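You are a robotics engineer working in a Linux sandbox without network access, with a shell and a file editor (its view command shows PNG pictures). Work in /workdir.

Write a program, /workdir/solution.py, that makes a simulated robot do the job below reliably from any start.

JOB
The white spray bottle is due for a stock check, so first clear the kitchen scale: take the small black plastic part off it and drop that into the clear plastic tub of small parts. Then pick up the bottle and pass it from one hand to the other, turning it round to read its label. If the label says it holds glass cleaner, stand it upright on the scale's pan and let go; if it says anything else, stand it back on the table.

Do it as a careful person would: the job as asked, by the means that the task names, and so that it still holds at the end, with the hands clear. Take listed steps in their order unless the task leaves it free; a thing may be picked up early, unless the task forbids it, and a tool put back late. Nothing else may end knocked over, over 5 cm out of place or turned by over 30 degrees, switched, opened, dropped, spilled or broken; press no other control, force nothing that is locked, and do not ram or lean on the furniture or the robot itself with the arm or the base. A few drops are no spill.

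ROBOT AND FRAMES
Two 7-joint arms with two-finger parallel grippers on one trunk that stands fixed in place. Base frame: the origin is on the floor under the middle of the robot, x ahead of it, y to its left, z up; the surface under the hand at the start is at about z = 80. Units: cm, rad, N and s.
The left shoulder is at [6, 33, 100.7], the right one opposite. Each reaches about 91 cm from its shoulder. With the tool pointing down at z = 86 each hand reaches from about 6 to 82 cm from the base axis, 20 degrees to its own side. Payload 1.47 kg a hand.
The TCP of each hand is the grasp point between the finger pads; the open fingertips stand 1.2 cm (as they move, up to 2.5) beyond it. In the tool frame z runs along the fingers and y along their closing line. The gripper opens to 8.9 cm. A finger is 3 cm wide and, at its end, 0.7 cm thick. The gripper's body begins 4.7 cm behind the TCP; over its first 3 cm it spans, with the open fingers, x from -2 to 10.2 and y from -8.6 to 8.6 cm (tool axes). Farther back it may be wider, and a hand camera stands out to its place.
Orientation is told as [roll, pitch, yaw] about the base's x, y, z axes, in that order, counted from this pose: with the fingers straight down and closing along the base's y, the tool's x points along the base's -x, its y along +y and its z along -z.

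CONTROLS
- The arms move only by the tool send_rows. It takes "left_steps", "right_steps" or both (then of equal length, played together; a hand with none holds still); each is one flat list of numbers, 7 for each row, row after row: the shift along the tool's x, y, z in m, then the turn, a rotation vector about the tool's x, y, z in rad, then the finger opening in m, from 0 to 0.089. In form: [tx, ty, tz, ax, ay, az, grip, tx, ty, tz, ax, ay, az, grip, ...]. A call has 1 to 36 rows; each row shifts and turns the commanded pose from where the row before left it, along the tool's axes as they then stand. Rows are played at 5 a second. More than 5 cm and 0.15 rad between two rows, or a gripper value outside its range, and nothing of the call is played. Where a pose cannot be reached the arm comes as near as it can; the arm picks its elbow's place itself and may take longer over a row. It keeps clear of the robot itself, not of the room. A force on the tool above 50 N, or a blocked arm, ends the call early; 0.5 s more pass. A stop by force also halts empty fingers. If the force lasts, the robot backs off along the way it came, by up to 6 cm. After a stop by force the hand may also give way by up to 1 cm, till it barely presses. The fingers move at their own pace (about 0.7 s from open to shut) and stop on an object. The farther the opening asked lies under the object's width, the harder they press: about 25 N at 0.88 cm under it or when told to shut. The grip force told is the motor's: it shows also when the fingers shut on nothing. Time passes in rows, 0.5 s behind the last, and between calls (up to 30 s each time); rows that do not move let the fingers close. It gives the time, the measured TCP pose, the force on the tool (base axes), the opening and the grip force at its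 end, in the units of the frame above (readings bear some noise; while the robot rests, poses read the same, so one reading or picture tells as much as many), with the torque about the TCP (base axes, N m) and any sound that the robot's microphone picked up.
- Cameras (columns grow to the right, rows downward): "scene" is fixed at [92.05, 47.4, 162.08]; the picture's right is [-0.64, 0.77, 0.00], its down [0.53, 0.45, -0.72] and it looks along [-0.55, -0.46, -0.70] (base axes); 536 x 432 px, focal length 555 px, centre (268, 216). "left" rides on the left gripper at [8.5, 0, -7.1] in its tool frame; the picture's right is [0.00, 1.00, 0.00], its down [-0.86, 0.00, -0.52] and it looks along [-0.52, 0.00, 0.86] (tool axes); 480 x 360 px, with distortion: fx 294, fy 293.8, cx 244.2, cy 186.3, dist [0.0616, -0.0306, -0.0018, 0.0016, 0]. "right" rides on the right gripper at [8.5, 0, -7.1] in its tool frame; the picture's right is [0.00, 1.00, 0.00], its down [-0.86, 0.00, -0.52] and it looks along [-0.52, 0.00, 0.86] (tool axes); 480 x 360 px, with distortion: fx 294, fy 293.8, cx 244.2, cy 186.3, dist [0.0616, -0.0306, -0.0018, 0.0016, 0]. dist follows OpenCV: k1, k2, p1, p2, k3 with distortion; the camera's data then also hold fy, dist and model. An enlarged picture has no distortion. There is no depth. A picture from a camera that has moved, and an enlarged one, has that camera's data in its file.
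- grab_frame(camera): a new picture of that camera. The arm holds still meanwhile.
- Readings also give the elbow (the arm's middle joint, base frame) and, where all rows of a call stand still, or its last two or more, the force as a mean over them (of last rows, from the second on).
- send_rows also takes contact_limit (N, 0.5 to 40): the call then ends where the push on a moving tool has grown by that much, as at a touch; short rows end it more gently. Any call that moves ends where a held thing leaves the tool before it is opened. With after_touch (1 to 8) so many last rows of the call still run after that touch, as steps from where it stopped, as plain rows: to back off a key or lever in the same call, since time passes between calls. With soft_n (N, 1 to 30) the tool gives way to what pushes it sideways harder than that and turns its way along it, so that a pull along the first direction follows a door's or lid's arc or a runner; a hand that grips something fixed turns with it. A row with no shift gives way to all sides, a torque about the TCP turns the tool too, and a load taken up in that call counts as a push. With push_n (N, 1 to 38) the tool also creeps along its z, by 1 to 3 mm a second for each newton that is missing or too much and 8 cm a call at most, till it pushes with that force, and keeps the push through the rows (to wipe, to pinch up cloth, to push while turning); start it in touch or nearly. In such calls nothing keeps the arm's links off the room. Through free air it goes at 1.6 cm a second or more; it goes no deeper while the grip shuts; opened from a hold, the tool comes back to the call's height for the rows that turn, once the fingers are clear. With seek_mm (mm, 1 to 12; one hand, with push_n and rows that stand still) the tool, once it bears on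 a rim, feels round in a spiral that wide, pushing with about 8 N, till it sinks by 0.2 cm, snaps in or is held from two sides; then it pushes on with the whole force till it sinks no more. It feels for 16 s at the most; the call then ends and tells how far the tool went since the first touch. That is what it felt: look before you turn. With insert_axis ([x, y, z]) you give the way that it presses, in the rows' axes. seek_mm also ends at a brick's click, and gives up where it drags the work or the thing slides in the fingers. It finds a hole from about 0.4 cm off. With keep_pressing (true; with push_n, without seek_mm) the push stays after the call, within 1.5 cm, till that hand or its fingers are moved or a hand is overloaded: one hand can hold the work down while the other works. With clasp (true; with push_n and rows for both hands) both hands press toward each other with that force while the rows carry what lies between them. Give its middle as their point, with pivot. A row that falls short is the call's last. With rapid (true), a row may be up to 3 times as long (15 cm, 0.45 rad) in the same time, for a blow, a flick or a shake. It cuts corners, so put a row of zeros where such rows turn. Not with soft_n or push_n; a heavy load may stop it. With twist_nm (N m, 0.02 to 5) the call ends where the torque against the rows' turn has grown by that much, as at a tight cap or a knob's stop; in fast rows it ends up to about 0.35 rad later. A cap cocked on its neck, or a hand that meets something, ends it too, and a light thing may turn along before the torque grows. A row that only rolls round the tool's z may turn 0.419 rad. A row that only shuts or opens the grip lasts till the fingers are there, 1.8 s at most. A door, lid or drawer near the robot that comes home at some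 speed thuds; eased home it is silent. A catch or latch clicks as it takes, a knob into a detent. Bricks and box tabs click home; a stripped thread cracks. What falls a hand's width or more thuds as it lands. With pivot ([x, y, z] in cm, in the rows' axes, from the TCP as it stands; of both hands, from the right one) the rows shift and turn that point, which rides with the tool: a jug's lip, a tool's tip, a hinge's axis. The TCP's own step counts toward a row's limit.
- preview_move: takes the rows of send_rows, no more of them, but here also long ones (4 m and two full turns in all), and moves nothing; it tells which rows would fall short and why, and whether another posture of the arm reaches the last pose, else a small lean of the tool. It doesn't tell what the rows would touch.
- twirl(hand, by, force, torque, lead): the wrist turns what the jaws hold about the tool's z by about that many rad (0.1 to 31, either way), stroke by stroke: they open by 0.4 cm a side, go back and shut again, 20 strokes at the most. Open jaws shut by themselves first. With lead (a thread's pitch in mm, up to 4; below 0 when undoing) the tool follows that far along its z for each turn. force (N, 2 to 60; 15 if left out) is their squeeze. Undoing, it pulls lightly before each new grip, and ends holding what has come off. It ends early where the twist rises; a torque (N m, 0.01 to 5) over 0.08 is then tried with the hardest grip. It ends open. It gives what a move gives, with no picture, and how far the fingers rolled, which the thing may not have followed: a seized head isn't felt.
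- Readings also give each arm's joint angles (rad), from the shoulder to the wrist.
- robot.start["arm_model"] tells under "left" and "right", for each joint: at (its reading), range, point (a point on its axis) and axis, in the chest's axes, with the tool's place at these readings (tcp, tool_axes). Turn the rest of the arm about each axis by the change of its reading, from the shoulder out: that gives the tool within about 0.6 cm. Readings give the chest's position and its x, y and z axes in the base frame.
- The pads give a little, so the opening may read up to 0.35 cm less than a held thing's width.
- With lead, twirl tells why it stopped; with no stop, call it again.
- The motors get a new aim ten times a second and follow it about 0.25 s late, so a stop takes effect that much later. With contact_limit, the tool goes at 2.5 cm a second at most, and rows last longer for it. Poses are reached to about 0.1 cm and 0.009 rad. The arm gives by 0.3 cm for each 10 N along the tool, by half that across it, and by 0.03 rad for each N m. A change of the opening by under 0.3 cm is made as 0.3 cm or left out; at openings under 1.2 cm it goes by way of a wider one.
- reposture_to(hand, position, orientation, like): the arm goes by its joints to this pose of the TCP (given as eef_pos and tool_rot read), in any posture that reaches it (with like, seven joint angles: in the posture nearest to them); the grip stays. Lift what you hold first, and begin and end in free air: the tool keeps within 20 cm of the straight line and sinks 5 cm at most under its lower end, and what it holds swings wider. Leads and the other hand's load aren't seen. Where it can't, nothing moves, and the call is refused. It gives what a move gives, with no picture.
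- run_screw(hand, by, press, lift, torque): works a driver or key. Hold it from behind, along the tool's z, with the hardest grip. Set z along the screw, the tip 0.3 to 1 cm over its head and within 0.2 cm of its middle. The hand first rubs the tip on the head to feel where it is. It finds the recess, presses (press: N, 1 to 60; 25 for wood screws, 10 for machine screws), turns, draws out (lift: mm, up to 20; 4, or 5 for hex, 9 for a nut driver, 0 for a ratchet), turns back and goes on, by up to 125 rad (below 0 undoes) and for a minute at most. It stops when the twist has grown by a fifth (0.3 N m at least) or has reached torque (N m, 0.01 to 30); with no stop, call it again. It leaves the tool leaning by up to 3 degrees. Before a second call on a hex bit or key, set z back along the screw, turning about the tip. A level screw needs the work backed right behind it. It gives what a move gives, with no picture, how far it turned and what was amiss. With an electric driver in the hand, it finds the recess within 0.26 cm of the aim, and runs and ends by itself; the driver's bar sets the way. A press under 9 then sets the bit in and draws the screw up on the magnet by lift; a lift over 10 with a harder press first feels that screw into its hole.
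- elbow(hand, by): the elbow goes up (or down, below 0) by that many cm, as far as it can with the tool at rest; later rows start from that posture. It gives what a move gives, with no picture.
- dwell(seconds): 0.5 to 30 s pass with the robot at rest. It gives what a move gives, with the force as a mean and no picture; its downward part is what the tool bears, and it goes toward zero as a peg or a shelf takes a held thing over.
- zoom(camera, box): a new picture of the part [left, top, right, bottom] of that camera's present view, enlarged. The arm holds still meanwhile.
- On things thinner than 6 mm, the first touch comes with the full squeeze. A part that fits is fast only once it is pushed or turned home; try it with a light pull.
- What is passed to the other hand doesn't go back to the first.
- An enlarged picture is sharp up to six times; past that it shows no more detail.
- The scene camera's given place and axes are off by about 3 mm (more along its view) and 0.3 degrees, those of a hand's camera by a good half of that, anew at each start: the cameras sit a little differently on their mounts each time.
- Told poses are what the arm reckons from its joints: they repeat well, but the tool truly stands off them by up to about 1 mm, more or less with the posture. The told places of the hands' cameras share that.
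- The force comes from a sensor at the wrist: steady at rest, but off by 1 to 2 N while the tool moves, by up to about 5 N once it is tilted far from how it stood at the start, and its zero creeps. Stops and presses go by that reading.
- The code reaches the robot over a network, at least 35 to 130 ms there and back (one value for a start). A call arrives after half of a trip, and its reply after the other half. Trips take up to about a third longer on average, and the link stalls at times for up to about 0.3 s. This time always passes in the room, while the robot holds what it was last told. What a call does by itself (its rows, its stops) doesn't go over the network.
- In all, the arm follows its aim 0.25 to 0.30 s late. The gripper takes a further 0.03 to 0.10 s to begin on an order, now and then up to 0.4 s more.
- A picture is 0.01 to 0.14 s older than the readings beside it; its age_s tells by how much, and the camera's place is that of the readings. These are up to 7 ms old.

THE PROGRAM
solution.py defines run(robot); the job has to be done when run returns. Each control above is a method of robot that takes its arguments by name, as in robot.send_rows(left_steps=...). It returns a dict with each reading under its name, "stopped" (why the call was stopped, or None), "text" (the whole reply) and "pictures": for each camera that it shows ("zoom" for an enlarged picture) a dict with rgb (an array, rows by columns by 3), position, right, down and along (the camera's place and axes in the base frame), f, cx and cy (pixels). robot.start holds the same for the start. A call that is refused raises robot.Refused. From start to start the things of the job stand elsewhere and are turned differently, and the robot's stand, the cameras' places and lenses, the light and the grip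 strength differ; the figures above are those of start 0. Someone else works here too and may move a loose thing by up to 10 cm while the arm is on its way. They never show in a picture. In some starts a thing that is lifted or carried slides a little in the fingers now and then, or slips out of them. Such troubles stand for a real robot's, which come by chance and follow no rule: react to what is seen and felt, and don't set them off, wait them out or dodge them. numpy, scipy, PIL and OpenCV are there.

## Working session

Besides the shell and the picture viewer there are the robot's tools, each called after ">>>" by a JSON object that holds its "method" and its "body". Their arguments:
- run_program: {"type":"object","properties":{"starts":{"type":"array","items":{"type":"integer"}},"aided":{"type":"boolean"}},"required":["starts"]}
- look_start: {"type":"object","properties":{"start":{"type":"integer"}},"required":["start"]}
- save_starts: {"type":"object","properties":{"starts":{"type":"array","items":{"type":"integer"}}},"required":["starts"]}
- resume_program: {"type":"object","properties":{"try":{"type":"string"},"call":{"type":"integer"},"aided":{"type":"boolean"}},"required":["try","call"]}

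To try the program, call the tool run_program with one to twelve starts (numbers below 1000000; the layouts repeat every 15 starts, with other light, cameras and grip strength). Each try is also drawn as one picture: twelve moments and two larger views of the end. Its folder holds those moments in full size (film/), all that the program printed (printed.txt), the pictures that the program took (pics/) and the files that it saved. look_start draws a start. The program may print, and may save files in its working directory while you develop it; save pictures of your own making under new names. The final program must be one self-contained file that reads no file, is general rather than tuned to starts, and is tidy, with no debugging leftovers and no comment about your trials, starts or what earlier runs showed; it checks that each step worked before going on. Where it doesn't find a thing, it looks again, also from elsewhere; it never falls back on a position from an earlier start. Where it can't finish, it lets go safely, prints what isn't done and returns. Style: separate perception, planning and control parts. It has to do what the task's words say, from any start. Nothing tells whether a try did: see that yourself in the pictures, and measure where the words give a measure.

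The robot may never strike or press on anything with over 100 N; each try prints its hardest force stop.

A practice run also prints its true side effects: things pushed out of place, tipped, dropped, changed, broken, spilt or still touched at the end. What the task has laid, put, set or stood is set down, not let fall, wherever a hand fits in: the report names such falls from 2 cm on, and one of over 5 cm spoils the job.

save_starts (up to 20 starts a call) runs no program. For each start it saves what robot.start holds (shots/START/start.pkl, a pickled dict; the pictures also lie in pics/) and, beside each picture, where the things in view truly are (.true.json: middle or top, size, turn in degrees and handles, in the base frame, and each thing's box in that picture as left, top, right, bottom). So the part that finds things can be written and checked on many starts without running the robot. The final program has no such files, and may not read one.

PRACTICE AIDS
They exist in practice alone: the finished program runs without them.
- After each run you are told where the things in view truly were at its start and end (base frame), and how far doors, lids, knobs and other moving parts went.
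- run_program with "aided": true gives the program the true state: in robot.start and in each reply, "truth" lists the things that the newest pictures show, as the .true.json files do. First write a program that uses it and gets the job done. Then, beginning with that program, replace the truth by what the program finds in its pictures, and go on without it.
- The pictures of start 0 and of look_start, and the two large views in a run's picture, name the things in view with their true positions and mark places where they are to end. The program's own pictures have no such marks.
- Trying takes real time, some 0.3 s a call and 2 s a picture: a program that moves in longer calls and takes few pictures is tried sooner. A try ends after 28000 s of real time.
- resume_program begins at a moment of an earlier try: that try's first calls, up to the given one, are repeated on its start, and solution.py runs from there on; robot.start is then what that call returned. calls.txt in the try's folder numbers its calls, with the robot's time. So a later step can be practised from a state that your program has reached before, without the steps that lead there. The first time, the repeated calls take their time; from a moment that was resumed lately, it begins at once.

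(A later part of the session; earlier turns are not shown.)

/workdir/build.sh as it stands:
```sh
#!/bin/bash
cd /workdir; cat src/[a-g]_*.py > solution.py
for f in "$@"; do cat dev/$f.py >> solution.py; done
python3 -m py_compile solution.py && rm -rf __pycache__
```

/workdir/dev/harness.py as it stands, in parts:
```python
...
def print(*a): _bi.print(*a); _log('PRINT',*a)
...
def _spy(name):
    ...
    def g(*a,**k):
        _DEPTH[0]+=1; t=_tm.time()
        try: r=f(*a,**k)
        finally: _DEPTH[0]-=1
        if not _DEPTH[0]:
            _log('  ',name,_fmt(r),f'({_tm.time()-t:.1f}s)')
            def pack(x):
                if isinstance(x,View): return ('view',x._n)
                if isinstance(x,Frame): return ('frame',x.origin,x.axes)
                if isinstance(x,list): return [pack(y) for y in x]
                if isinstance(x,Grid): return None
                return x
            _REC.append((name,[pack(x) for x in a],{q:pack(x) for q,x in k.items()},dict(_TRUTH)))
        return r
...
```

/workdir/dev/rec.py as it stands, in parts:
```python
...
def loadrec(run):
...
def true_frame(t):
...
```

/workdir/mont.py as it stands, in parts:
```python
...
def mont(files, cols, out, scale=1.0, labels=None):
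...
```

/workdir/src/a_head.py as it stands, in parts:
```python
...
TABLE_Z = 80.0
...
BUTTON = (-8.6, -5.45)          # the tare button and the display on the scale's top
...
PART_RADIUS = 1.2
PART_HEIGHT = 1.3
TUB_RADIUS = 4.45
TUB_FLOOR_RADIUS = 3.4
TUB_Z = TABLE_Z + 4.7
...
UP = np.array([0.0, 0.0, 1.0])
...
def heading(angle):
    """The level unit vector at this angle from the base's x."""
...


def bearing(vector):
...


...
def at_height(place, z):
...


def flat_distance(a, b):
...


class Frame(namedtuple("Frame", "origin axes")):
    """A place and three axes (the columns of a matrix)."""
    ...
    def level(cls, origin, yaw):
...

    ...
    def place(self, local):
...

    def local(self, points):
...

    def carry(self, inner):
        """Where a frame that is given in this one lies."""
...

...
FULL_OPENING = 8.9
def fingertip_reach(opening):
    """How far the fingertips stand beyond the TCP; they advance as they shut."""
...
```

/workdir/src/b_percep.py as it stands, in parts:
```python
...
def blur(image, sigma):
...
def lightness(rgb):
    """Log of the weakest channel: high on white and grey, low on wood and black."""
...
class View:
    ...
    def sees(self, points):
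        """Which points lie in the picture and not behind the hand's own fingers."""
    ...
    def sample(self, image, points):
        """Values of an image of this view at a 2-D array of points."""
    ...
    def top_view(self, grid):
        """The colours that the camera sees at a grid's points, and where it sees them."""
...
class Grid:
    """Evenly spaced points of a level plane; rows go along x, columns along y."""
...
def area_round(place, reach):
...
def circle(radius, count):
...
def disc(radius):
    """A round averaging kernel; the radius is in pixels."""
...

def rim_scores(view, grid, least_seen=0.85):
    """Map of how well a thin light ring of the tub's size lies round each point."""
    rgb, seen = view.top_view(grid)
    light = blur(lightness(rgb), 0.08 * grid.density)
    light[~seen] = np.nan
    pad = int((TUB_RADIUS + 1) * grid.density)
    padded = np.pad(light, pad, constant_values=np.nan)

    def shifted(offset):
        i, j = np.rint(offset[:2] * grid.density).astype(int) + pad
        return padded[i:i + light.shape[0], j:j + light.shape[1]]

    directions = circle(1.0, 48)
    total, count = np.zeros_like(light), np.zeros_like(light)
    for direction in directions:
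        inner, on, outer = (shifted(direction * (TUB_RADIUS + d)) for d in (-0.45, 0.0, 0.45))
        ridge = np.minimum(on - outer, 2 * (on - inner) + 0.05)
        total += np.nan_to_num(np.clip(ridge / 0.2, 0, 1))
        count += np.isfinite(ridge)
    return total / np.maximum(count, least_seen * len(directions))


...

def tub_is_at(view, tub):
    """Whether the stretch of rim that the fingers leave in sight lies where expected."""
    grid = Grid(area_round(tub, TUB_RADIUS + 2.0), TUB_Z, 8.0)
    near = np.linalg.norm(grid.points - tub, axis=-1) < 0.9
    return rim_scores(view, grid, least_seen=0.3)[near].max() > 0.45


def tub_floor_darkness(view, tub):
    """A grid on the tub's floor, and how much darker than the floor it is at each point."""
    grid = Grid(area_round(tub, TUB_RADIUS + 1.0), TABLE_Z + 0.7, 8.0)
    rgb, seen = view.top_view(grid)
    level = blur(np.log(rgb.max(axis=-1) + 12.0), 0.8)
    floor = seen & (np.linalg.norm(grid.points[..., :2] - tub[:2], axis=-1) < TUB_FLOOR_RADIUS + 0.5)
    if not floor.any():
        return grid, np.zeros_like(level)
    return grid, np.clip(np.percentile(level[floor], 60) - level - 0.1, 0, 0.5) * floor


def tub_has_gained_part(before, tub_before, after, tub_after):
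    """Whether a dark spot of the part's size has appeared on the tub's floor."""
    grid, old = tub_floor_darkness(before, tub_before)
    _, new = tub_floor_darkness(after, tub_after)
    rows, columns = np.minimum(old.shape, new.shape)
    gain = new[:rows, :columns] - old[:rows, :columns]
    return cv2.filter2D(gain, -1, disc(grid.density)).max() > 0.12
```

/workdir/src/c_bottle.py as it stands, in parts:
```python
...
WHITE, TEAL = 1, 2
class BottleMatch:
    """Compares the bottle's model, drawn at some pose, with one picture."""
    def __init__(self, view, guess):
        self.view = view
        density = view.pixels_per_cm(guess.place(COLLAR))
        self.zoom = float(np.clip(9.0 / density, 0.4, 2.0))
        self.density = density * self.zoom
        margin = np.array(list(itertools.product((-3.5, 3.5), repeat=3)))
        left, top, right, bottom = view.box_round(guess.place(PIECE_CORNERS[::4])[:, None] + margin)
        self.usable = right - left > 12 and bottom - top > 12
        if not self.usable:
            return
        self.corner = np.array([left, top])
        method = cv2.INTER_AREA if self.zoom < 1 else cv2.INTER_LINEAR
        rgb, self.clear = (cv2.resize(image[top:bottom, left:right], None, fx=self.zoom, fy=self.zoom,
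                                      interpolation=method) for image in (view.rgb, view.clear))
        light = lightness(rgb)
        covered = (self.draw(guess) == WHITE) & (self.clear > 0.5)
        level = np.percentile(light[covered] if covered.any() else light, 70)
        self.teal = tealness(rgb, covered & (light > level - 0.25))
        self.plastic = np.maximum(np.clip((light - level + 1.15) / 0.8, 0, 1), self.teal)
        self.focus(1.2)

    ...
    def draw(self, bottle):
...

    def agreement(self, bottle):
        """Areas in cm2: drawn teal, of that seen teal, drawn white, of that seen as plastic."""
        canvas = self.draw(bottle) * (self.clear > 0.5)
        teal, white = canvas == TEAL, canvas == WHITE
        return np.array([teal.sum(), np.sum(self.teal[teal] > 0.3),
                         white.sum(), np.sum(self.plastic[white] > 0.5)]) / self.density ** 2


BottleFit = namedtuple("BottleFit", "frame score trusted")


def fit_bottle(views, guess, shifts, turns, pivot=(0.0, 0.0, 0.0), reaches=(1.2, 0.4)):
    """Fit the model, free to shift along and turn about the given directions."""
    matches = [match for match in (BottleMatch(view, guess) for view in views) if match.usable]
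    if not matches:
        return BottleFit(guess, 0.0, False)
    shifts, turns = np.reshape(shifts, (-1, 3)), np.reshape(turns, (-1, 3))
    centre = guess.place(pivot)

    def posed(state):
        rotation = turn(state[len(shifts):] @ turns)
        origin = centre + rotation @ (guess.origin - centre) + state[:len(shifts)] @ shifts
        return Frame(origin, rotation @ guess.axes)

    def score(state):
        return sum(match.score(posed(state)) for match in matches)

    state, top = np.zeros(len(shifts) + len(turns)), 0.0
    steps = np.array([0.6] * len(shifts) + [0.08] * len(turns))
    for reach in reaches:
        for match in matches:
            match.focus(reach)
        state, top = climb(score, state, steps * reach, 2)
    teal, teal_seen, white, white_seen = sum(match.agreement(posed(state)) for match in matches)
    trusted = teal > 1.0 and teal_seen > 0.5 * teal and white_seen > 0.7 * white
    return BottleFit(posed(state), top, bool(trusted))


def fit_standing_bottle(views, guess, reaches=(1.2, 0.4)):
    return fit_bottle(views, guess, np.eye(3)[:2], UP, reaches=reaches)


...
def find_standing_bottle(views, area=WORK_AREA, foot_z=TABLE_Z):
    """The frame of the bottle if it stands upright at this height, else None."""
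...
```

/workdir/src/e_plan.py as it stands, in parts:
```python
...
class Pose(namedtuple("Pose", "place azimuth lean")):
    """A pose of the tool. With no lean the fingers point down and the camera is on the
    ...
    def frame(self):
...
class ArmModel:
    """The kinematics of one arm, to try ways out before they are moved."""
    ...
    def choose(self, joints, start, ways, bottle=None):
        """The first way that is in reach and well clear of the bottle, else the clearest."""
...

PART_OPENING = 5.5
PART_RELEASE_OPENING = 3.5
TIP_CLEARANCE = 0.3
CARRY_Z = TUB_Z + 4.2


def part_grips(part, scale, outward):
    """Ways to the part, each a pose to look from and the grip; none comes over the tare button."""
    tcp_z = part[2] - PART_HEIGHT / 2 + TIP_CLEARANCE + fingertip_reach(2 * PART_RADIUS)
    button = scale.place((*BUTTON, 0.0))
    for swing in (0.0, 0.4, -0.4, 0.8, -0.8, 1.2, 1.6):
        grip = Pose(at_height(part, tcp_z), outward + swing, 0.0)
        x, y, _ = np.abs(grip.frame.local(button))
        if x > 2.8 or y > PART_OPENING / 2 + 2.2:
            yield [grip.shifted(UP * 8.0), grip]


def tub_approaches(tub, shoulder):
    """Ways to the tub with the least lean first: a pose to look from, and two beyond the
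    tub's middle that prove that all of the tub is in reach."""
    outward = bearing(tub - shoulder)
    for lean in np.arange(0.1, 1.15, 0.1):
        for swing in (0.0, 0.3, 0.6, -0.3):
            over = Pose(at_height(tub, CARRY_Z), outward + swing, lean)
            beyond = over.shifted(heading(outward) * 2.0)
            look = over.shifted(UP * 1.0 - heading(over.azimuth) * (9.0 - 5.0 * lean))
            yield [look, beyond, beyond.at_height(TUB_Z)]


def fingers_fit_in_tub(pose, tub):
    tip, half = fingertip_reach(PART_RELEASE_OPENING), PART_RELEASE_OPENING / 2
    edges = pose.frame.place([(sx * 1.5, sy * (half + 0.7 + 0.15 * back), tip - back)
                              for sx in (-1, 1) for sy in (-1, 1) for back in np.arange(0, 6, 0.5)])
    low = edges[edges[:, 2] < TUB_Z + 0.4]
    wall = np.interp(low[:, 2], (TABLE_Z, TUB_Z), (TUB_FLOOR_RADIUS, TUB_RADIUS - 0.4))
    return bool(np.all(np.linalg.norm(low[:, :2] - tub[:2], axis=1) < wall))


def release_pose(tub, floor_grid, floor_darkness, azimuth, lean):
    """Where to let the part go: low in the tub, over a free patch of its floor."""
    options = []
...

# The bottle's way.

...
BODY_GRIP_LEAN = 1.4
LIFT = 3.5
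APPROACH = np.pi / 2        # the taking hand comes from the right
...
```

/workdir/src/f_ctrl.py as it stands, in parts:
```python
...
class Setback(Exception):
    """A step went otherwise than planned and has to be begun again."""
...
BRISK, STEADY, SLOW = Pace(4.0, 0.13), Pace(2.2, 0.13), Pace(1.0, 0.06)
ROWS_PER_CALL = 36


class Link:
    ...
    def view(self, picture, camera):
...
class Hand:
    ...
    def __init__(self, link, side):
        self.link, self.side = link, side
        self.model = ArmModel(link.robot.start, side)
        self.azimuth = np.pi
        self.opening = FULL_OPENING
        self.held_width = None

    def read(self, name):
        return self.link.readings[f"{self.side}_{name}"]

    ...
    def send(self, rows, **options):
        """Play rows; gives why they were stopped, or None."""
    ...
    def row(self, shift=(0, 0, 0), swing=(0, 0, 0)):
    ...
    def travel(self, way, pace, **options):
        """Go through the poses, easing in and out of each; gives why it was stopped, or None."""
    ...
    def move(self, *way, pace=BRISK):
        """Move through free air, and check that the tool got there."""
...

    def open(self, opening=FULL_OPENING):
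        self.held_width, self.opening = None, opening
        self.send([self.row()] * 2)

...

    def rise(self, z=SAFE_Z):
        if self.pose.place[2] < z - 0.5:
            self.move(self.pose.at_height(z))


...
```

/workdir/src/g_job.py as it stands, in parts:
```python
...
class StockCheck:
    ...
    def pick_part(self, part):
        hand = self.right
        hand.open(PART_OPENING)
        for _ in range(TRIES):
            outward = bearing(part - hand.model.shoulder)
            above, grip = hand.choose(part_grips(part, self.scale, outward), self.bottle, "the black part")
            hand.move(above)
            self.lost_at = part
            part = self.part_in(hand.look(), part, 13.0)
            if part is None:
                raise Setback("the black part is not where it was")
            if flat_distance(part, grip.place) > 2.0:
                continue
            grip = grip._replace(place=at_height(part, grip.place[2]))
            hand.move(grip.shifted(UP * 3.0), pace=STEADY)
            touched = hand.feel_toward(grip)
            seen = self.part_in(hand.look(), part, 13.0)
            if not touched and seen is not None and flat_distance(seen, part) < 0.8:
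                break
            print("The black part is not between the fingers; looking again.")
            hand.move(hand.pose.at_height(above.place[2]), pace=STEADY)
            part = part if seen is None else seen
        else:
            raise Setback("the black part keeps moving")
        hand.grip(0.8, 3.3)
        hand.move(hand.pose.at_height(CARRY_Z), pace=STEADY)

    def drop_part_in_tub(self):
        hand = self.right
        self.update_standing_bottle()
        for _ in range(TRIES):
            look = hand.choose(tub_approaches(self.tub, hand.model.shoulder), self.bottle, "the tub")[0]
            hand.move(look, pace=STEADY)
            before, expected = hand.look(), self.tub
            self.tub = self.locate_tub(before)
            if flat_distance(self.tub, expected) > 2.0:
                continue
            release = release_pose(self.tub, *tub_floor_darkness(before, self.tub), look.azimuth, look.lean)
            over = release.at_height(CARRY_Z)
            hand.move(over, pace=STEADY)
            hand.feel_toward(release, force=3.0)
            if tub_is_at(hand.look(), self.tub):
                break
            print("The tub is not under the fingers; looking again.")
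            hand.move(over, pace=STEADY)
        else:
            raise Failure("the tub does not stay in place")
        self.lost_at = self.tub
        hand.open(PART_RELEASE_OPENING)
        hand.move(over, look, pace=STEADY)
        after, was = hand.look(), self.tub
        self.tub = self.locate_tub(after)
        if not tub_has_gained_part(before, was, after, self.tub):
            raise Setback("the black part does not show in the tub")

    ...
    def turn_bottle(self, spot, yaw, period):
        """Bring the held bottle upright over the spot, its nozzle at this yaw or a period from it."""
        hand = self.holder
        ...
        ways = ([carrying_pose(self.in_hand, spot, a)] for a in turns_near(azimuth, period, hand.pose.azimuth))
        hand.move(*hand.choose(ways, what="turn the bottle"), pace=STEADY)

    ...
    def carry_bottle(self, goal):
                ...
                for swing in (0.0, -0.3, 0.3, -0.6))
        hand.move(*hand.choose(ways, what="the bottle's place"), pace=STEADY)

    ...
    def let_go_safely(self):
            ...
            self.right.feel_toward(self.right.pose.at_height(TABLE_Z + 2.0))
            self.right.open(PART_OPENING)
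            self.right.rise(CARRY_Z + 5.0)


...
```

View /workdir/view/a.png

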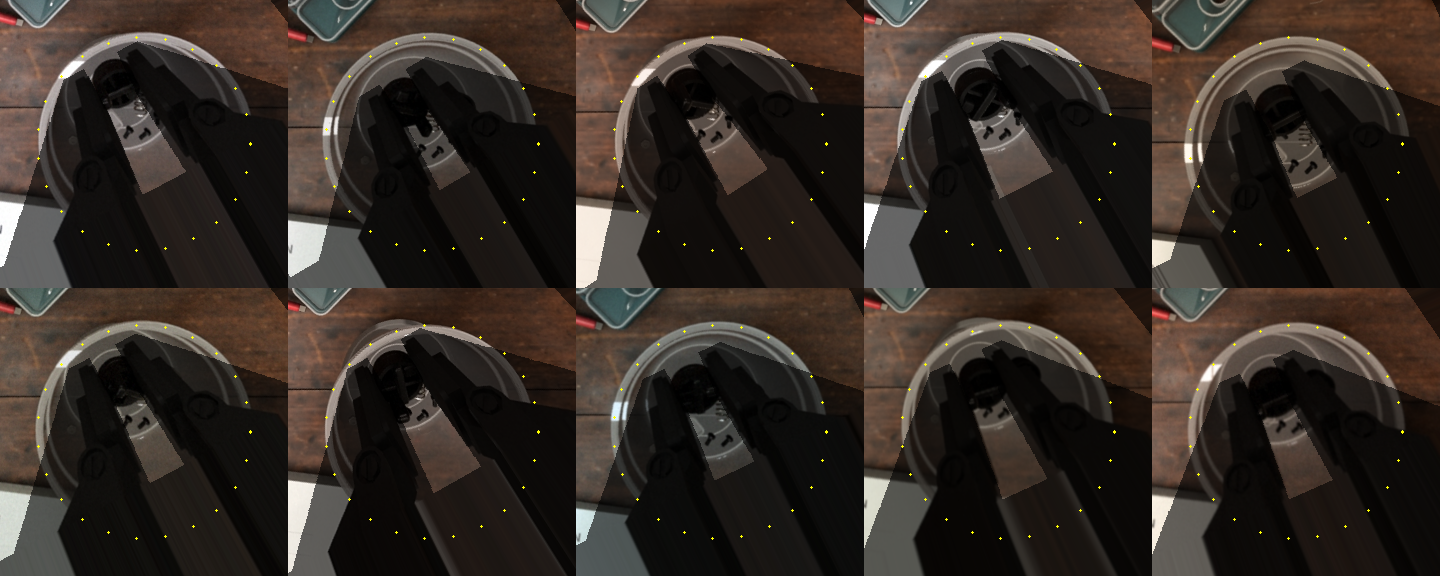

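```bash
cd /workdir && python - <<'E'
import re
def sub(path, old, new):
    s=open(path).read(); assert s.count(old)==1,(path,s.count(old),old[:60]); open(path,'w').write(s.replace(old,new))
def between(path, a, b, new):
    s=open(path).read(); i=s.index(a); j=s.index(b,i) if b else len(s); open(path,'w').write(s[:i]+new+s[j:])
open('dev/ed.py','w').write('''def sub(path, old, new):
    s=open(path).read(); assert s.count(old)==1,(path,s.count(old),old[:60]); open(path,'w').write(s.replace(old,new))
def between(path, a, b, new):
    s=open(path).read(); assert s.count(a)==1,(a,s.count(a)); i=s.index(a); j=s.index(b,i+1) if b else len(s); open(path,'w').write(s[:i]+new+s[j:])
A,B,C,D,E,F,G=[f'/workdir/src/{n}.py' for n in 'a_head b_percep c_bottle d_label e_plan f_ctrl g_job'.split()]
''')
exec(open('dev/ed.py').read())
sub(B,'def rim_scores(view, grid, least_seen=0.85):','def rim_scores(view, grid):')
sub(B,'np.maximum(count, least_seen * len(directions))','np.maximum(count, 0.85 * len(directions))')
between(B,'def tub_is_at','def tub_floor_darkness','''def tub_is_at(view, tub):
    """Whether the stretch of rim that the fingers leave in sight lies where expected."""
    light = blur(lightness(view.rgb), 1.0)
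    rim_and_beyond = np.array([circle(TUB_RADIUS, 72), circle(TUB_RADIUS + 0.55, 72)])
    for shift in np.vstack([np.zeros(3), circle(0.3, 8)]):
        rings = tub + shift + rim_and_beyond
        rim, beyond = view.sample(light, rings)
        seen = view.sees(rings).all(axis=0)
        if np.sum((rim - beyond > 0.12) & seen) > 0.65 * max(seen.sum(), 12):
            return True
    return False


''')
between(C,'    def agreement','BottleFit = ','''    def agreement(self, bottle):
        """For the drawn teal, the drawn white and a fringe round them: their areas in cm2,
        and how much of each looks as it should."""
        canvas = self.draw(bottle)
        gap = ndimage.distance_transform_edt(canvas == 0) / self.density
        regions = ((canvas == TEAL, self.teal > 0.3), (canvas == WHITE, self.plastic > 0.5),
                   ((gap > 0.4) & (gap < 1.2), self.plastic < 0.5))
        clear = self.clear > 0.5
        return np.array([(np.sum(drawn & clear), np.sum(drawn & clear & right))
                         for drawn, right in regions]) / self.density ** 2


''')
between(C,'    teal, teal_seen, white, white_seen','def fit_standing_bottle','''    areas, matched = sum(match.agreement(posed(state)) for match in matches).T
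    teal, white, fringe = matched / np.maximum(areas, (1.0, 15.0, 8.0))
    trusted = white > 0.7 and (teal > 0.5 if areas[0] > 1.5 else fringe > 0.7)
    return BottleFit(posed(state), top, bool(trusted))


''')
E
python - <<'E'
exec(open('/workdir/dev/rec.py').read())
for s in (0,1,3,4,5,6,7,8,9,10):
    V,R=loadrec(f'010_start{s}')
    r=[r for r in R if r[0]=='tub_is_at'][0]
    v,tub=r[1]
    fp=[np.mean([tub_is_at(v,tub+d) for d in circle(rad,24)]) for rad in (0.3,0.8,1.5,3,5,7,10)]
    print(s,tub_is_at(v,tub),np.array(fp))
    for r in R:
        if r[0] in('fit_bottle','find_standing_bottle'):
            if r[0]=='fit_bottle': f=fit_bottle(*r[1],**r[2]); fr=f.frame
            else: fr=find_standing_bottle(*r[1],**r[2])
            if fr is None: print('   none'); continue
            a=sum(m.agreement(fr) for m in (BottleMatch(v,fr) for v in r[1][0]) if m.usable)
            if s in (0,1) or (r[0]=='fit_bottle' and not f.trusted) or (a[:,1]/np.maximum(a[:,0],.1)).min()<0.65 and a[0,0]>1: print('   ',r[0][:4],len(r[1][0]),a[:,0],a[:,1]/np.maximum(a[:,0],.1),'T' if r[0]!='fit_bottle' or f.trusted else 'UNTRUSTED')
E
```

```text
0 True [1.   0.21 0.   0.   0.   0.   0.  ]
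    find 3 [ 25.6  233.62 108.74] [0.75 0.89 0.88] T
    find 2 [ 25.93 232.96 107.67] [0.75 0.89 0.89] T
    find 2 [ 25.94 232.7  107.47] [0.74 0.89 0.88] T
    fit_ 1 [ 6.77 38.32 29.33] [0.84 0.98 0.82] T
    fit_ 1 [14.23 39.35 26.53] [0.84 0.96 0.7 ] T
    find 2 [ 15.64 116.98  50.95] [0.57 0.89 0.16] T
1 True [1. 0. 0. 0. 0. 0. 0.]
    find 3 [ 25.17 229.28 108.58] [0.95 0.95 0.89] T
    find 2 [ 25.27 203.35  93.53] [0.95 0.95 0.97] T
    find 2 [ 25.27 203.46  93.46] [0.95 0.95 1.  ] T
    fit_ 1 [ 1.98 49.23 32.81] [0.91 0.96 0.91] T
    fit_ 1 [ 0.   50.32 26.32] [0.   0.99 0.44] UNTRUSTED
    find 2 [ 13.1  185.25  83.68] [0.64 0.96 0.54] T
    fit_ 1 [ 17.05 110.37  54.75] [0.7  0.89 0.18] T
    fit_ 1 [ 16.99 110.62  54.72] [0.72 0.96 0.16] T
    fit_ 3 [ 22.02 251.48 116.38] [0.79 0.94 0.48] T
    fit_ 2 [ 26.58 227.35 110.33] [0.93 0.86 0.68] T
    fit_ 2 [ 36.43 242.96 103.56] [0.9  0.88 0.75] T
    find 3 [ 44.57 298.69 138.22] [0.9  0.94 0.65] T
3 True [1.   0.25 0.   0.   0.   0.   0.04]
    fit_ 1 [14.44 40.05 26.78] [0.75 0.91 0.62] T
    fit_ 1 [ 17.23 112.62  55.16] [0.7  0.88 0.27] T
    fit_ 1 [ 17.06 114.02  55.4 ] [0.78 0.94 0.27] T
    find 3 [ 42.22 290.96 133.78] [0.74 0.91 0.6 ] T
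4 True [1. 0. 0. 0. 0. 0. 0.]
    find 2 [ 24.85 234.69 107.77] [0.85 0.93 0.64] T
   none
   none
    find 2 [ 16.63 201.44  94.73] [0.81 0.96 0.63] T
    find 2 [ 14.41 200.85  87.42] [0.52 0.9  0.52] T
    fit_ 1 [ 16.79 108.43  54.47] [0.67 0.96 0.43] T
    fit_ 1 [ 17.06 110.62  54.68] [0.67 0.88 0.44] T
    fit_ 3 [ 20.04 257.81 113.79] [0.63 0.91 0.61] T
    fit_ 2 [ 32.09 252.14 104.85] [0.87 0.86 0.62] T
    find 3 [ 40.32 309.8  141.33] [0.87 0.94 0.53] T
5 True [1.   0.25 0.04 0.   0.   0.   0.  ]
    fit_ 1 [ 0.01 50.64 26.65] [0.   0.98 0.66] UNTRUSTED
    fit_ 1 [ 16.84 108.19  54.37] [0.71 0.96 0.22] T
    fit_ 1 [ 17.2  112.49  55.16] [0.7  0.87 0.25] T
6 True [1.   0.04 0.   0.   0.   0.   0.04]
    fit_ 1 [ 17.89 122.68  57.32] [0.87 0.84 0.41] T
    fit_ 1 [ 17.23 116.56  56.05] [0.87 0.96 0.41] T
    find 3 [ 43.21 291.   134.83] [0.85 0.95 0.63] T
7 True [0.96 0.25 0.   0.   0.   0.   0.  ]
8 True [1. 0. 0. 0. 0. 0. 0.]
   none
   none
   none
   none
   none
   none
   none
   none
   none
   none
9 True [1. 0. 0. 0. 0. 0. 0.]
    fit_ 1 [ 0.   50.33 26.51] [0.   0.98 0.58] UNTRUSTED
   none
   none
    find 2 [  6.41 155.37  83.66] [0.66 0.96 0.61] T
    fit_ 1 [ 0.   50.72 26.49] [0.   0.98 0.6 ] UNTRUSTED
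   none
   none
    find 2 [  6.59 155.05  83.45] [0.64 0.96 0.62] T
    fit_ 1 [ 0.   50.32 26.28] [0.   0.98 0.63] UNTRUSTED
   none
   none
    find 2 [  6.5  154.82  83.49] [0.63 0.96 0.62] T
    fit_ 1 [ 0.   50.2  26.26] [0.   0.98 0.51] UNTRUSTED
   none
   none
    find 2 [  6.29 155.38  83.61] [0.72 0.95 0.6 ] T
    fit_ 1 [ 0.   50.01 26.2 ] [0.   0.98 0.52] UNTRUSTED
   none
   none
10 True [1.   0.04 0.   0.   0.   0.04 0.  ]
    fit_ 1 [14.28 40.14 26.88] [0.88 0.96 0.61] T
    fit_ 1 [ 16.99 109.48  54.77] [0.6  0.97 0.14] T
    fit_ 1 [ 17.15 111.93  55.09] [0.57 0.88 0.14] T
    fit_ 3 [ 34.35 234.06 114.83] [0.71 0.91 0.5 ] T
    find 3 [ 43.31 293.25 135.68] [0.88 0.93 0.62] T
```

```bash
cd /workdir && python - <<'E'
exec(open('dev/ed.py').read())
between(C,'    def agreement','BottleFit = ','''    def agreement(self, bottle):
        """For the drawn teal, the drawn white and the white's outline: their areas in cm2,
        and how much of each looks as it should."""
        canvas = self.draw(bottle)
        drawn = blur((canvas > 0).astype(np.float32), 0.3 * self.density)
        inward, lighter = np.gradient(drawn), np.gradient(blur(self.light, 0.3 * self.density))
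        step = np.sum(np.multiply(inward, lighter), axis=0) / (np.sum(np.square(inward), axis=0) + 1e-9)
        regions = ((canvas == TEAL, self.teal > 0.3), (canvas == WHITE, self.plastic > 0.5),
                   ((canvas == WHITE) & (drawn < 0.85), step > 0.12))
        clear = self.clear > 0.5
        return np.array([(np.sum(region & clear), np.sum(region & clear & right))
                         for region, right in regions]) / self.density ** 2


''')
sub(C,'''        light = lightness(rgb)
        covered''','''        self.light = light = lightness(rgb)
        covered''')
E
python - <<'E'
exec(open('/workdir/dev/rec.py').read())
rng=np.random.default_rng(0)
good=[];bad=[]
for s in (0,1,3,4,5,6,8,9,10):
    V,R=loadrec(f'010_start{s}')
    for k,r in enumerate(R[:26]):
        if r[0] in('fit_bottle','find_standing_bottle'):
            T=r[3]['spray bottle']; tf=true_frame(T); vs=r[1][0]
            def ag(fr):
                a=sum(m.agreement(fr) for m in (BottleMatch(v,fr) for v in vs) if m.usable)
                return np.r_[a[:,0],a[:,1]/np.maximum(a[:,0],.1)] if not np.isscalar(a) else np.zeros(6)
            if T['tilt']>20:
                print('lying',ag(fit_standing_bottle(vs,Frame.level([58.02,1.09,80],1.7)).frame)); continue
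            good.append(np.r_[s,k,len(vs),ag(fit_standing_bottle(vs,tf).frame)])
            for d in (5,9):
                g=Frame.level(tf.origin+d*heading(rng.uniform(0,6.28)),tf.yaw+rng.normal()*0.3); f=fit_standing_bottle(vs,g).frame
                if flat_distance(f.origin,tf.origin)>1.5: bad.append(np.r_[s,k,len(vs),ag(f),flat_distance(f.origin,tf.origin)])
good=np.array(good);bad=np.array(bad)
print(len(good),len(bad)); print(good[np.argsort(good[:,-1])[:10]]); print(good[good[:,3]<1.5]); 
b=bad[(bad[:,7]>0.7)]; print(b[np.argsort(-b[:,8])[:14]])
E
```

```text
lying [ 15.51 117.12  15.01   0.58   0.9    0.24]
98 180
[[ 10.    19.     1.    16.64 114.98  15.23   0.59   0.87   0.41]
 [  1.    18.     1.    16.43 110.41  14.79   0.7    0.88   0.46]
 [  6.    17.     1.    17.98 126.27  15.65   0.88   0.82   0.47]
 [  3.    24.     2.    35.47 233.19  28.37   0.71   0.84   0.5 ]
 [  5.    20.     1.    16.64 111.07  15.04   0.69   0.86   0.5 ]
 [  3.    17.     1.    16.53 113.31  15.14   0.71   0.86   0.53]
 [ 10.    17.     1.    16.44 112.19  15.06   0.63   0.96   0.58]
 [  4.    25.     1.    16.96 112.48  15.11   0.69   0.88   0.59]
 [  1.    20.     1.    16.32 110.94  14.85   0.72   0.96   0.65]
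 [  3.    19.     1.    16.62 119.95  15.57   0.84   0.93   0.68]]
[[ 1.   16.    1.    0.   50.19  9.57  0.    0.99  0.95]
 [ 4.   16.    1.    0.   50.32  9.58  0.    0.94  0.97]
 [ 4.   21.    1.    0.   49.7   9.52  0.    0.94  0.97]
 [ 5.   16.    1.    0.   50.4   9.7   0.    0.96  1.  ]
 [ 8.   16.    1.    0.   50.48  9.6   0.    0.92  0.94]
 [ 8.   21.    1.    0.   50.28  9.52  0.    0.91  0.92]
 [ 9.   16.    1.    0.   50.54  9.67  0.    0.98  0.91]
 [ 9.   21.    1.    0.   50.74  9.7   0.    0.98  0.91]]
[[  9.    25.     1.     1.84  55.75  11.31   0.     0.96   0.68   3.83]
 [  8.    20.     1.     2.16  57.17  11.17   0.     0.8    0.67   4.18]
 [  4.    16.     1.     7.54  64.07   8.58   0.     0.71   0.67   2.07]
 [  9.    20.     1.     1.6   58.16  11.78   0.     0.93   0.65   5.  ]
 [  4.    16.     1.     0.    34.74   5.96   0.     0.73   0.59  12.92]
 [  1.    16.     1.     2.91  49.89   8.77   0.     0.98   0.55   3.84]
 [  0.    15.     1.    10.46  58.38   8.7    0.18   0.95   0.51   3.38]
 [  9.     8.     2.    15.12 164.24  26.34   0.05   0.76   0.51   4.26]
 [  9.    23.     2.     5.33 160.68  24.47   0.24   0.84   0.48   2.55]
 [  4.    21.     1.     2.28  66.77   9.62   0.     0.82   0.45   3.71]
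 [  3.    16.     1.     3.01  47.49   7.1    0.     1.     0.45  11.65]
 [  3.    15.     1.     9.89  54.98   8.51   0.16   0.88   0.43   3.73]
 [  5.    17.     2.    21.28 204.92  25.64   0.2    0.9    0.41   5.05]
 [  3.    24.     2.    37.62 234.63  29.57   0.4    0.78   0.41   2.38]]
```

```bash
cd /workdir && python - <<'E'
exec(open('dev/ed.py').read())
between(C,'    teal, white, fringe =','    return BottleFit(posed(state), top','''    teal, white, outline = matched / np.maximum(areas, (1.0, 15.0, 4.0))
    shows_teal = areas[0] > 1.5
    trusted = white > 0.7 and (teal > 0.4 and teal + outline > 0.9 if shows_teal else outline > 0.8)
''')
# ---- plan
between(E,'PART_OPENING = 5.5','# The bottle\'s way.','''PART_OPENING = 5.5
PART_OFFSET = 0.6       # it is held this far toward the camera, so that it can be let go near the tub's wall
TIP_CLEARANCE = 0.3
TUB_CONTENTS_Z = TABLE_Z + 1.7
CARRY_Z = TUB_Z + 4.2


def part_grip(part, azimuth):
    tcp_z = part[2] - PART_HEIGHT / 2 + TIP_CLEARANCE + fingertip_reach(2 * PART_RADIUS)
    return Pose(at_height(part - PART_OFFSET * heading(azimuth), tcp_z), azimuth, 0.0)


def part_approaches(part, scale, outward):
    """Ways to the part, each a pose to look from and the grip; none comes over the tare button."""
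    button = scale.place((*BUTTON, 0.0))
    for swing in (0.0, 0.4, -0.4, 0.8, -0.8, 1.2, 1.6):
        grip = part_grip(part, outward + swing)
        x, y, _ = np.abs(grip.frame.local(button))
        if x > 2.8 or y > PART_OPENING / 2 + 2.2:
            yield [grip.shifted(UP * 8.0), grip]


def tub_approaches(tub, shoulder):
    """Ways to the tub with the least lean first: a pose to look from, and two beyond the
    tub's middle that prove that all of the tub is in reach."""
    outward = bearing(tub - shoulder)
    for lean in np.arange(0.1, 1.15, 0.1):
        for swing in (0.0, 0.3, 0.6, -0.3):
            over = Pose(at_height(tub, CARRY_Z), outward + swing, lean)
            beyond = over.shifted(heading(outward) * 2.0)
            look = over.shifted(UP * 1.0 - heading(over.azimuth) * (8.0 - 5.0 * lean))
            yield [look, beyond, beyond.at_height(TUB_Z)]


def fingers_fit_in_tub(pose, opening, tub):
    tip, half = fingertip_reach(opening), opening / 2
    edges = pose.frame.place([(sx * 1.5, sy * (half + 0.7 + 0.15 * back), tip - back)
                              for sx in (-1, 1) for sy in (-1, 1) for back in np.arange(0, 6, 0.5)])
    low = edges[edges[:, 2] < TUB_Z + 0.4]
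    wall = np.interp(low[:, 2], (TABLE_Z, TUB_Z), (TUB_FLOOR_RADIUS, TUB_RADIUS - 0.4)) - 0.2
    return bool(np.all(np.linalg.norm(low[:, :2] - tub[:2], axis=1) < wall) and np.all(low[:, 2] > TUB_CONTENTS_Z))


def release_ways(tub, contents, opening, approach):
    """Ways to let the part go, each a pose over the tub and one in it. The best come first:
    low, and over a patch of the floor that is free of the tub's contents."""
    held = np.array([PART_OFFSET, 0.0, fingertip_reach(2 * PART_RADIUS) + TIP_CLEARANCE])
    offsets = np.vstack([np.zeros(3)] + [circle(radius, 24) for radius in (0.6, 1.0, 1.3, 1.6, 1.9)])
    options = []
    for offset, swing in itertools.product(offsets, (0.0, 0.25, -0.25)):
        room = np.linalg.norm(contents - (tub + offset)[:2], axis=1).min(initial=PART_RADIUS + 0.7)
        turned = Pose(np.zeros(3), approach.azimuth + swing, approach.lean)
        for height in np.arange(1.6, 6.5, 0.2):
            pose = turned.shifted(at_height(tub + offset, TABLE_Z + height) - turned.frame.place(held))
            if fingers_fit_in_tub(pose, opening, tub):
                options.append((0.3 * height + 0.2 * abs(swing) - room, pose))
                break
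    return ([pose.at_height(CARRY_Z), pose] for _, pose in sorted(options, key=lambda option: option[0]))


''')
sub(B,'def tub_has_gained_part','''def find_tub_contents(view, tub):
    """Points (x, y) of the tub's floor at which something lies."""
    grid, darkness = tub_floor_darkness(view, tub)
    return grid.points[darkness > 0.1][:, :2]


def tub_has_gained_part''')
# ---- control
between(F,'    def open(self','    def rise(','''    def carry(self, *way):
        """Move with a load, and halt at once if its weight comes off the hand or it meets something."""
        if self.travel(way, SLOW, contact_limit=LOAD_CHANGE):
            raise Setback(f"the load on the {self.side} hand changed on the way")

    def set_fingers(self, opening):
        self.opening = opening
        if self.send([self.row()] * 2):
            self.send([self.row()] * 2)

    def open(self, opening=FULL_OPENING):
        self.held_width = None
        self.set_fingers(opening)

    def grip(self, least, most):
        """Shut the fingers, and check that they hold something of this width."""
        self.empty_force = self.read("force")[2]
        self.set_fingers(0.0)
        width = self.read("grip_width")
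        if not least <= width <= most:
            raise Setback(f"the {self.side} hand shut on {width:.1f} cm, not on what it was to take")
        self.held_width = width

    @property
    def load(self):
        """The weight that has come onto the hand since it gripped."""
        return self.empty_force - self.read("force")[2]

''')
sub(F,'''        self.held_width = None

    def read(''','''        self.held_width = None
        self.empty_force = 0.0

    def read(''')
sub(F,'ROWS_PER_CALL = 36\n','ROWS_PER_CALL = 36\nLOAD_CHANGE = 4.5\n')
# ---- job
sub(G,'hand.choose(part_grips(part','hand.choose(part_approaches(part')
sub(G,'''            if flat_distance(part, grip.place) > 2.0:
                continue
            grip = grip._replace(place=at_height(part, grip.place[2]))
''','''            if flat_distance(part, self.lost_at) > 2.0:
                continue
            grip = part_grip(part, grip.azimuth)
''')
sub(G,'''            release = release_pose(self.tub, *tub_floor_darkness(before, self.tub), look.azimuth, look.lean)
            over = release.at_height(CARRY_Z)
''','''            opening = max(hand.read("grip_width"), 2 * PART_RADIUS) + 0.7
            ways = release_ways(self.tub, find_tub_contents(before, self.tub), opening, look)
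            over, release = hand.choose(ways, self.bottle, "the tub's floor")
''')
sub(G,'hand.open(PART_RELEASE_OPENING)','hand.open(opening)')
sub(G,'''        hand.move(*hand.choose(ways, what="turn the bottle"), pace=STEADY)''','''        hand.carry(*hand.choose(ways, what="turn the bottle"))''')
sub(G,'''        hand.move(*hand.choose(ways, what="the bottle's place"), pace=STEADY)''','''        hand.carry(*hand.choose(ways, what="the bottle's place"))''')
sub(G,'''            self.right.open(PART_OPENING)
            self.right.rise(CARRY_Z + 5.0)''','''            self.right.open(self.right.held_width + 0.8)
            self.right.rise(CARRY_Z + 5.0)''')
sub(E,'LIFT = 3.5','LIFT = 3.0')
E
python - <<'E'
exec(open('/workdir/dev/rec.py').read())
import pickle
st=pickle.load(open('/workdir/shots/0/start.pkl','rb')); M=ArmModel(st,'right')
for s in (0,1,3,4,5,6,7,8,9,10):
    V,R=loadrec(f'010_start{s}')
    i=[k for k,r in enumerate(R) if r[0]=='release_pose'][0]
    tub,_,_,az,lean=R[i][1]; v=R[i-1][1][0][0]
    c=find_tub_contents(v,tub); t=time.time()
    w=next(release_ways(tub,c,3.1,Pose(0,az,lean)))[1]
    h=w.frame.place([PART_OFFSET,0,2.75])
    print(s,len(c),f'az {az:.2f}->{w.azimuth:.2f} lean {lean:.1f}',h-at_height(tub,80),'room',np.linalg.norm(c-h[:2],axis=1).min().round(2),f'{time.time()-t:.1f}s')
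E
```

```text
0 342 az 0.48->0.23 lean 0.3 [1.83 0.49 2.  ] room 1.91 0.7s
1 416 az 0.54->0.29 lean 0.5 [1.83 0.49 2.4 ] room 1.66 1.0s
3 340 az 0.57->0.57 lean 0.3 [1.64 0.95 2.  ] room 1.92 0.8s
4 353 az 0.48->0.23 lean 0.3 [1.83 0.49 2.  ] room 1.79 0.7s
5 337 az 0.45->0.20 lean 0.6 [ 1.9 -0.   2.8] room 1.9 1.4s
6 329 az 0.48->0.23 lean 0.3 [1.83 0.49 2.  ] room 1.79 0.7s
7 367 az 0.51->0.26 lean 0.2 [1.83 0.49 2.  ] room 1.92 0.6s
8 386 az 0.45->0.45 lean 0.5 [1.83 0.49 2.4 ] room 1.79 0.8s
9 373 az 0.42->0.17 lean 0.2 [ 1.6 -0.   1.8] room 1.56 1.2s
10 350 az 0.41->0.16 lean 0.3 [1.83 0.49 2.4 ] room 1.79 0.9s
```

```bash
cd /workdir && python - <<'E'
exec(open('dev/ed.py').read())
between(B,'def tub_floor_darkness',None,'''def tub_floor_shades(view, tub):
    """A grid on the tub's floor, and how much lighter than the bare floor it is at each point."""
    grid = Grid(area_round(np.zeros(2), TUB_RADIUS), TABLE_Z + 0.7, 16.0)
    within = np.linalg.norm(grid.points[..., :2], axis=-1) < TUB_FLOOR_RADIUS - 0.3
    grid.points[..., :2] += tub[:2]
    grid.middle[:2] += tub[:2]
    rgb, seen = view.top_view(grid)
    level = blur(np.log(rgb.max(axis=-1) + 12.0), 0.7)
    floor = seen & within
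    return grid, (level - np.median(level[floor])) * floor if floor.any() else np.zeros_like(level)


def find_tub_contents(view, tub):
    """Points (x, y) of the tub's floor at which something lies; broad glare does not count."""
    grid, shades = tub_floor_shades(view, tub)
    glare = ndimage.binary_opening(shades > 0.3, np.ones((6, 6)))
    glare = ndimage.distance_transform_edt(~glare) < 0.9 * grid.density if glare.any() else glare
    things = (shades < -0.25) | (shades > 0.3) & ~glare
    return grid.points[things][:, :2]


def tub_has_gained_part(before, tub_before, after, tub_after):
    """Whether a dark spot of the part's size has appeared on the tub's floor."""
    grid, old = tub_floor_shades(before, tub_before)
    _, new = tub_floor_shades(after, tub_after)
    gain = np.clip(-new - 0.1, 0, 0.5) - np.clip(-old - 0.1, 0, 0.5)
    return cv2.filter2D(gain, -1, disc(grid.density)).max() > 0.12
''')
E
python - <<'E'
exec(open('/workdir/dev/rec.py').read())
ims=[]
for s in (0,1,3,4,5,6,7,8,9,10):
    V,R=loadrec(f'010_start{s}')
    i=[k for k,r in enumerate(R) if r[0]=='release_pose'][0]
    tub,_,_,az,lean=R[i][1]; v=R[i-1][1][0][0]
    c=find_tub_contents(v,tub); t=time.time()
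    w=next(release_ways(tub,c,3.1,Pose(0,az,lean)))[1]
    h=w.frame.place([PART_OFFSET,0,2.75])
    print(s,len(c),f'az {az:.2f}->{w.azimuth:.2f} lean {lean:.1f}',h-at_height(tub,80),'room',np.linalg.norm(c-h[:2],axis=1).min().round(2),f'{time.time()-t:.1f}s',[tub_has_gained_part(*r[1]) for r in R if r[0]=='tub_has_gained_part'])
    g=Grid(area_round(tub,4.),80.7,32.); im=np.ascontiguousarray(v.top_view(g)[0][...,::-1].astype(np.uint8))
    for p in c: q=(p-g.points[0,0,:2])*32; im[int(q[0]),int(q[1])]=(0,0,255)
    q=(h[:2]-g.points[0,0,:2])*32; cv2.circle(im,(int(q[1]),int(q[0])),40,(0,255,255))
    ims.append(np.ascontiguousarray(im[::-1,::-1]))
mont(ims,5,'view/a.png',1)
E
```

```text
0 843 az 0.48->0.23 lean 0.3 [1.83 0.49 2.  ] room 1.57 0.7s [np.True_]
1 940 az 0.54->0.29 lean 0.5 [1.83 0.49 2.4 ] room 1.39 0.9s [np.True_]
3 957 az 0.57->0.57 lean 0.3 [1.13 1.13 2.  ] room 1.43 0.8s [np.True_]
4 886 az 0.48->0.48 lean 0.3 [1.64 0.95 2.  ] room 1.62 0.8s [np.True_]
5 973 az 0.45->0.20 lean 0.6 [0.96 0.26 3.2 ] room 0.96 0.8s [np.True_]
6 902 az 0.48->0.48 lean 0.3 [1.64 0.95 2.  ] room 1.68 1.0s [np.True_]
7 972 az 0.51->0.51 lean 0.2 [1.39 0.8  1.8 ] room 1.58 0.6s []
8 829 az 0.45->0.45 lean 0.5 [1.64 0.95 2.4 ] room 1.66 0.8s [np.True_]
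9 845 az 0.42->0.42 lean 0.2 [1.39 0.8  1.8 ] room 1.43 0.8s [np.True_]
10 784 az 0.41->0.41 lean 0.3 [1.64 0.95 2.4 ] room 1.76 0.7s [np.True_]
```

View /workdir/view/a.png

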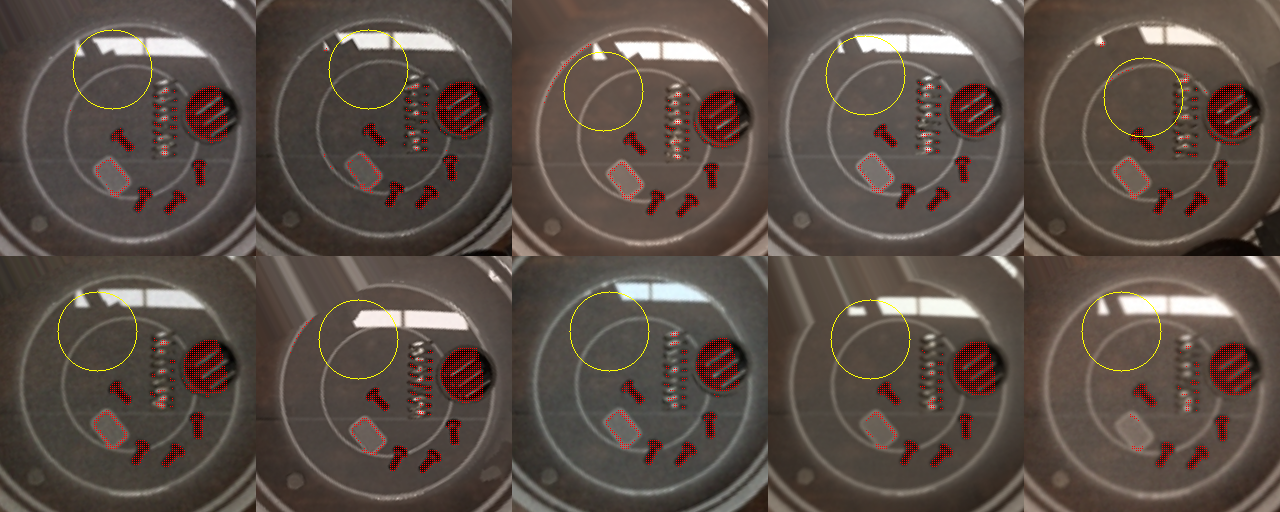

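```bash
cd /workdir && python - <<'E'
exec(open('dev/ed.py').read())
between(B,'def find_tub_contents','def tub_has_gained_part','''def find_tub_contents(view, tub):
    """Rows of x, y and area for the points of the tub's floor at which something lies.
    Light points count for less, as they may be glare."""
    grid, shades = tub_floor_shades(view, tub)
    dark, light = shades < -0.2, shades > 0.3
    beside_dark = ndimage.binary_dilation(dark, iterations=4)
    glare = ndimage.binary_dilation(ndimage.binary_opening(light, np.ones((5, 5))), iterations=8)
    weight = np.where(dark | light & beside_dark & ~glare, 1.0, 0.1 * (light & ~glare))
    return np.column_stack([grid.points[weight > 0][:, :2], weight[weight > 0] / grid.density ** 2])


''')
sub(E,'''    for offset, swing in itertools.product(offsets, (0.0, 0.25, -0.25)):
        room = np.linalg.norm(contents - (tub + offset)[:2], axis=1).min(initial=PART_RADIUS + 0.7)
''','''    for offset, swing in itertools.product(offsets, (0.0, 0.25, -0.25)):
        gaps = np.linalg.norm(contents[:, :2] - (tub + offset)[:2], axis=1) - PART_RADIUS
        crowding = contents[:, 2] @ np.exp(-(np.maximum(gaps, 0.0) / 0.6) ** 2)
''')
sub(E,'0.3 * height + 0.2 * abs(swing) - room','crowding + 0.03 * height + 0.01 * abs(swing)')
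E
python - <<'E'
exec(open('/workdir/dev/rec.py').read())
for s in (0,1,3,4,5,6,7,8,9,10):
    V,R=loadrec(f'010_start{s}')
    i=[k for k,r in enumerate(R) if r[0]=='release_pose'][0]
    tub,_,_,az,lean=R[i][1]; v=R[i-1][1][0][0]
    c=find_tub_contents(v,tub); t=time.time()
    w=next(release_ways(tub,c,3.1,Pose(0,az,lean)))[1]
    h=w.frame.place([PART_OFFSET,0,2.75])
    print(s,len(c),f'az {az:.2f}->{w.azimuth:.2f} lean {lean:.1f}',h-at_height(tub,80),f'{time.time()-t:.1f}s')
E
sed -i "s/'release_pose'\]/'release_ways']/" dev/harness.py; sed -i "s/_REC.append((name/if name!='release_ways': _REC.append((name/" dev/harness.py; ./build.sh harness; sed -n 30,40p runs/010_start0/calls.txt | cut -c1-150
```

```text
0 989 az 0.48->0.48 lean 0.3 [1.64 0.95 2.  ] 0.7s
1 1060 az 0.54->0.54 lean 0.5 [1.64 0.95 2.4 ] 0.8s
3 1055 az 0.57->0.57 lean 0.3 [1.64 0.95 2.  ] 0.7s
4 994 az 0.48->0.73 lean 0.3 [1.34 1.34 2.  ] 0.7s
5 1092 az 0.45->0.45 lean 0.6 [1.64 0.95 2.6 ] 0.8s
6 1021 az 0.48->0.48 lean 0.3 [1.64 0.95 2.  ] 0.6s
7 1098 az 0.51->0.51 lean 0.2 [1.65 0.95 2.  ] 0.6s
8 916 az 0.45->0.45 lean 0.5 [1.64 0.95 2.4 ] 0.7s
9 953 az 0.42->0.42 lean 0.2 [1.65 0.95 2.8 ] 0.6s
10 924 az 0.41->0.41 lean 0.3 [1.64 0.95 2.4 ] 0.6s
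30 43.2 s send_rows
31 45.9 s send_rows
32 46.0 s grab_frame
33 47.6 s send_rows
34 49.4 s send_rows
35 50.4 s send_rows
36 53.3 s send_rows
37 53.7 s send_rows
38 55.5 s send_rows
39 57.2 s send_rows
40 59.0 s send_rows
```

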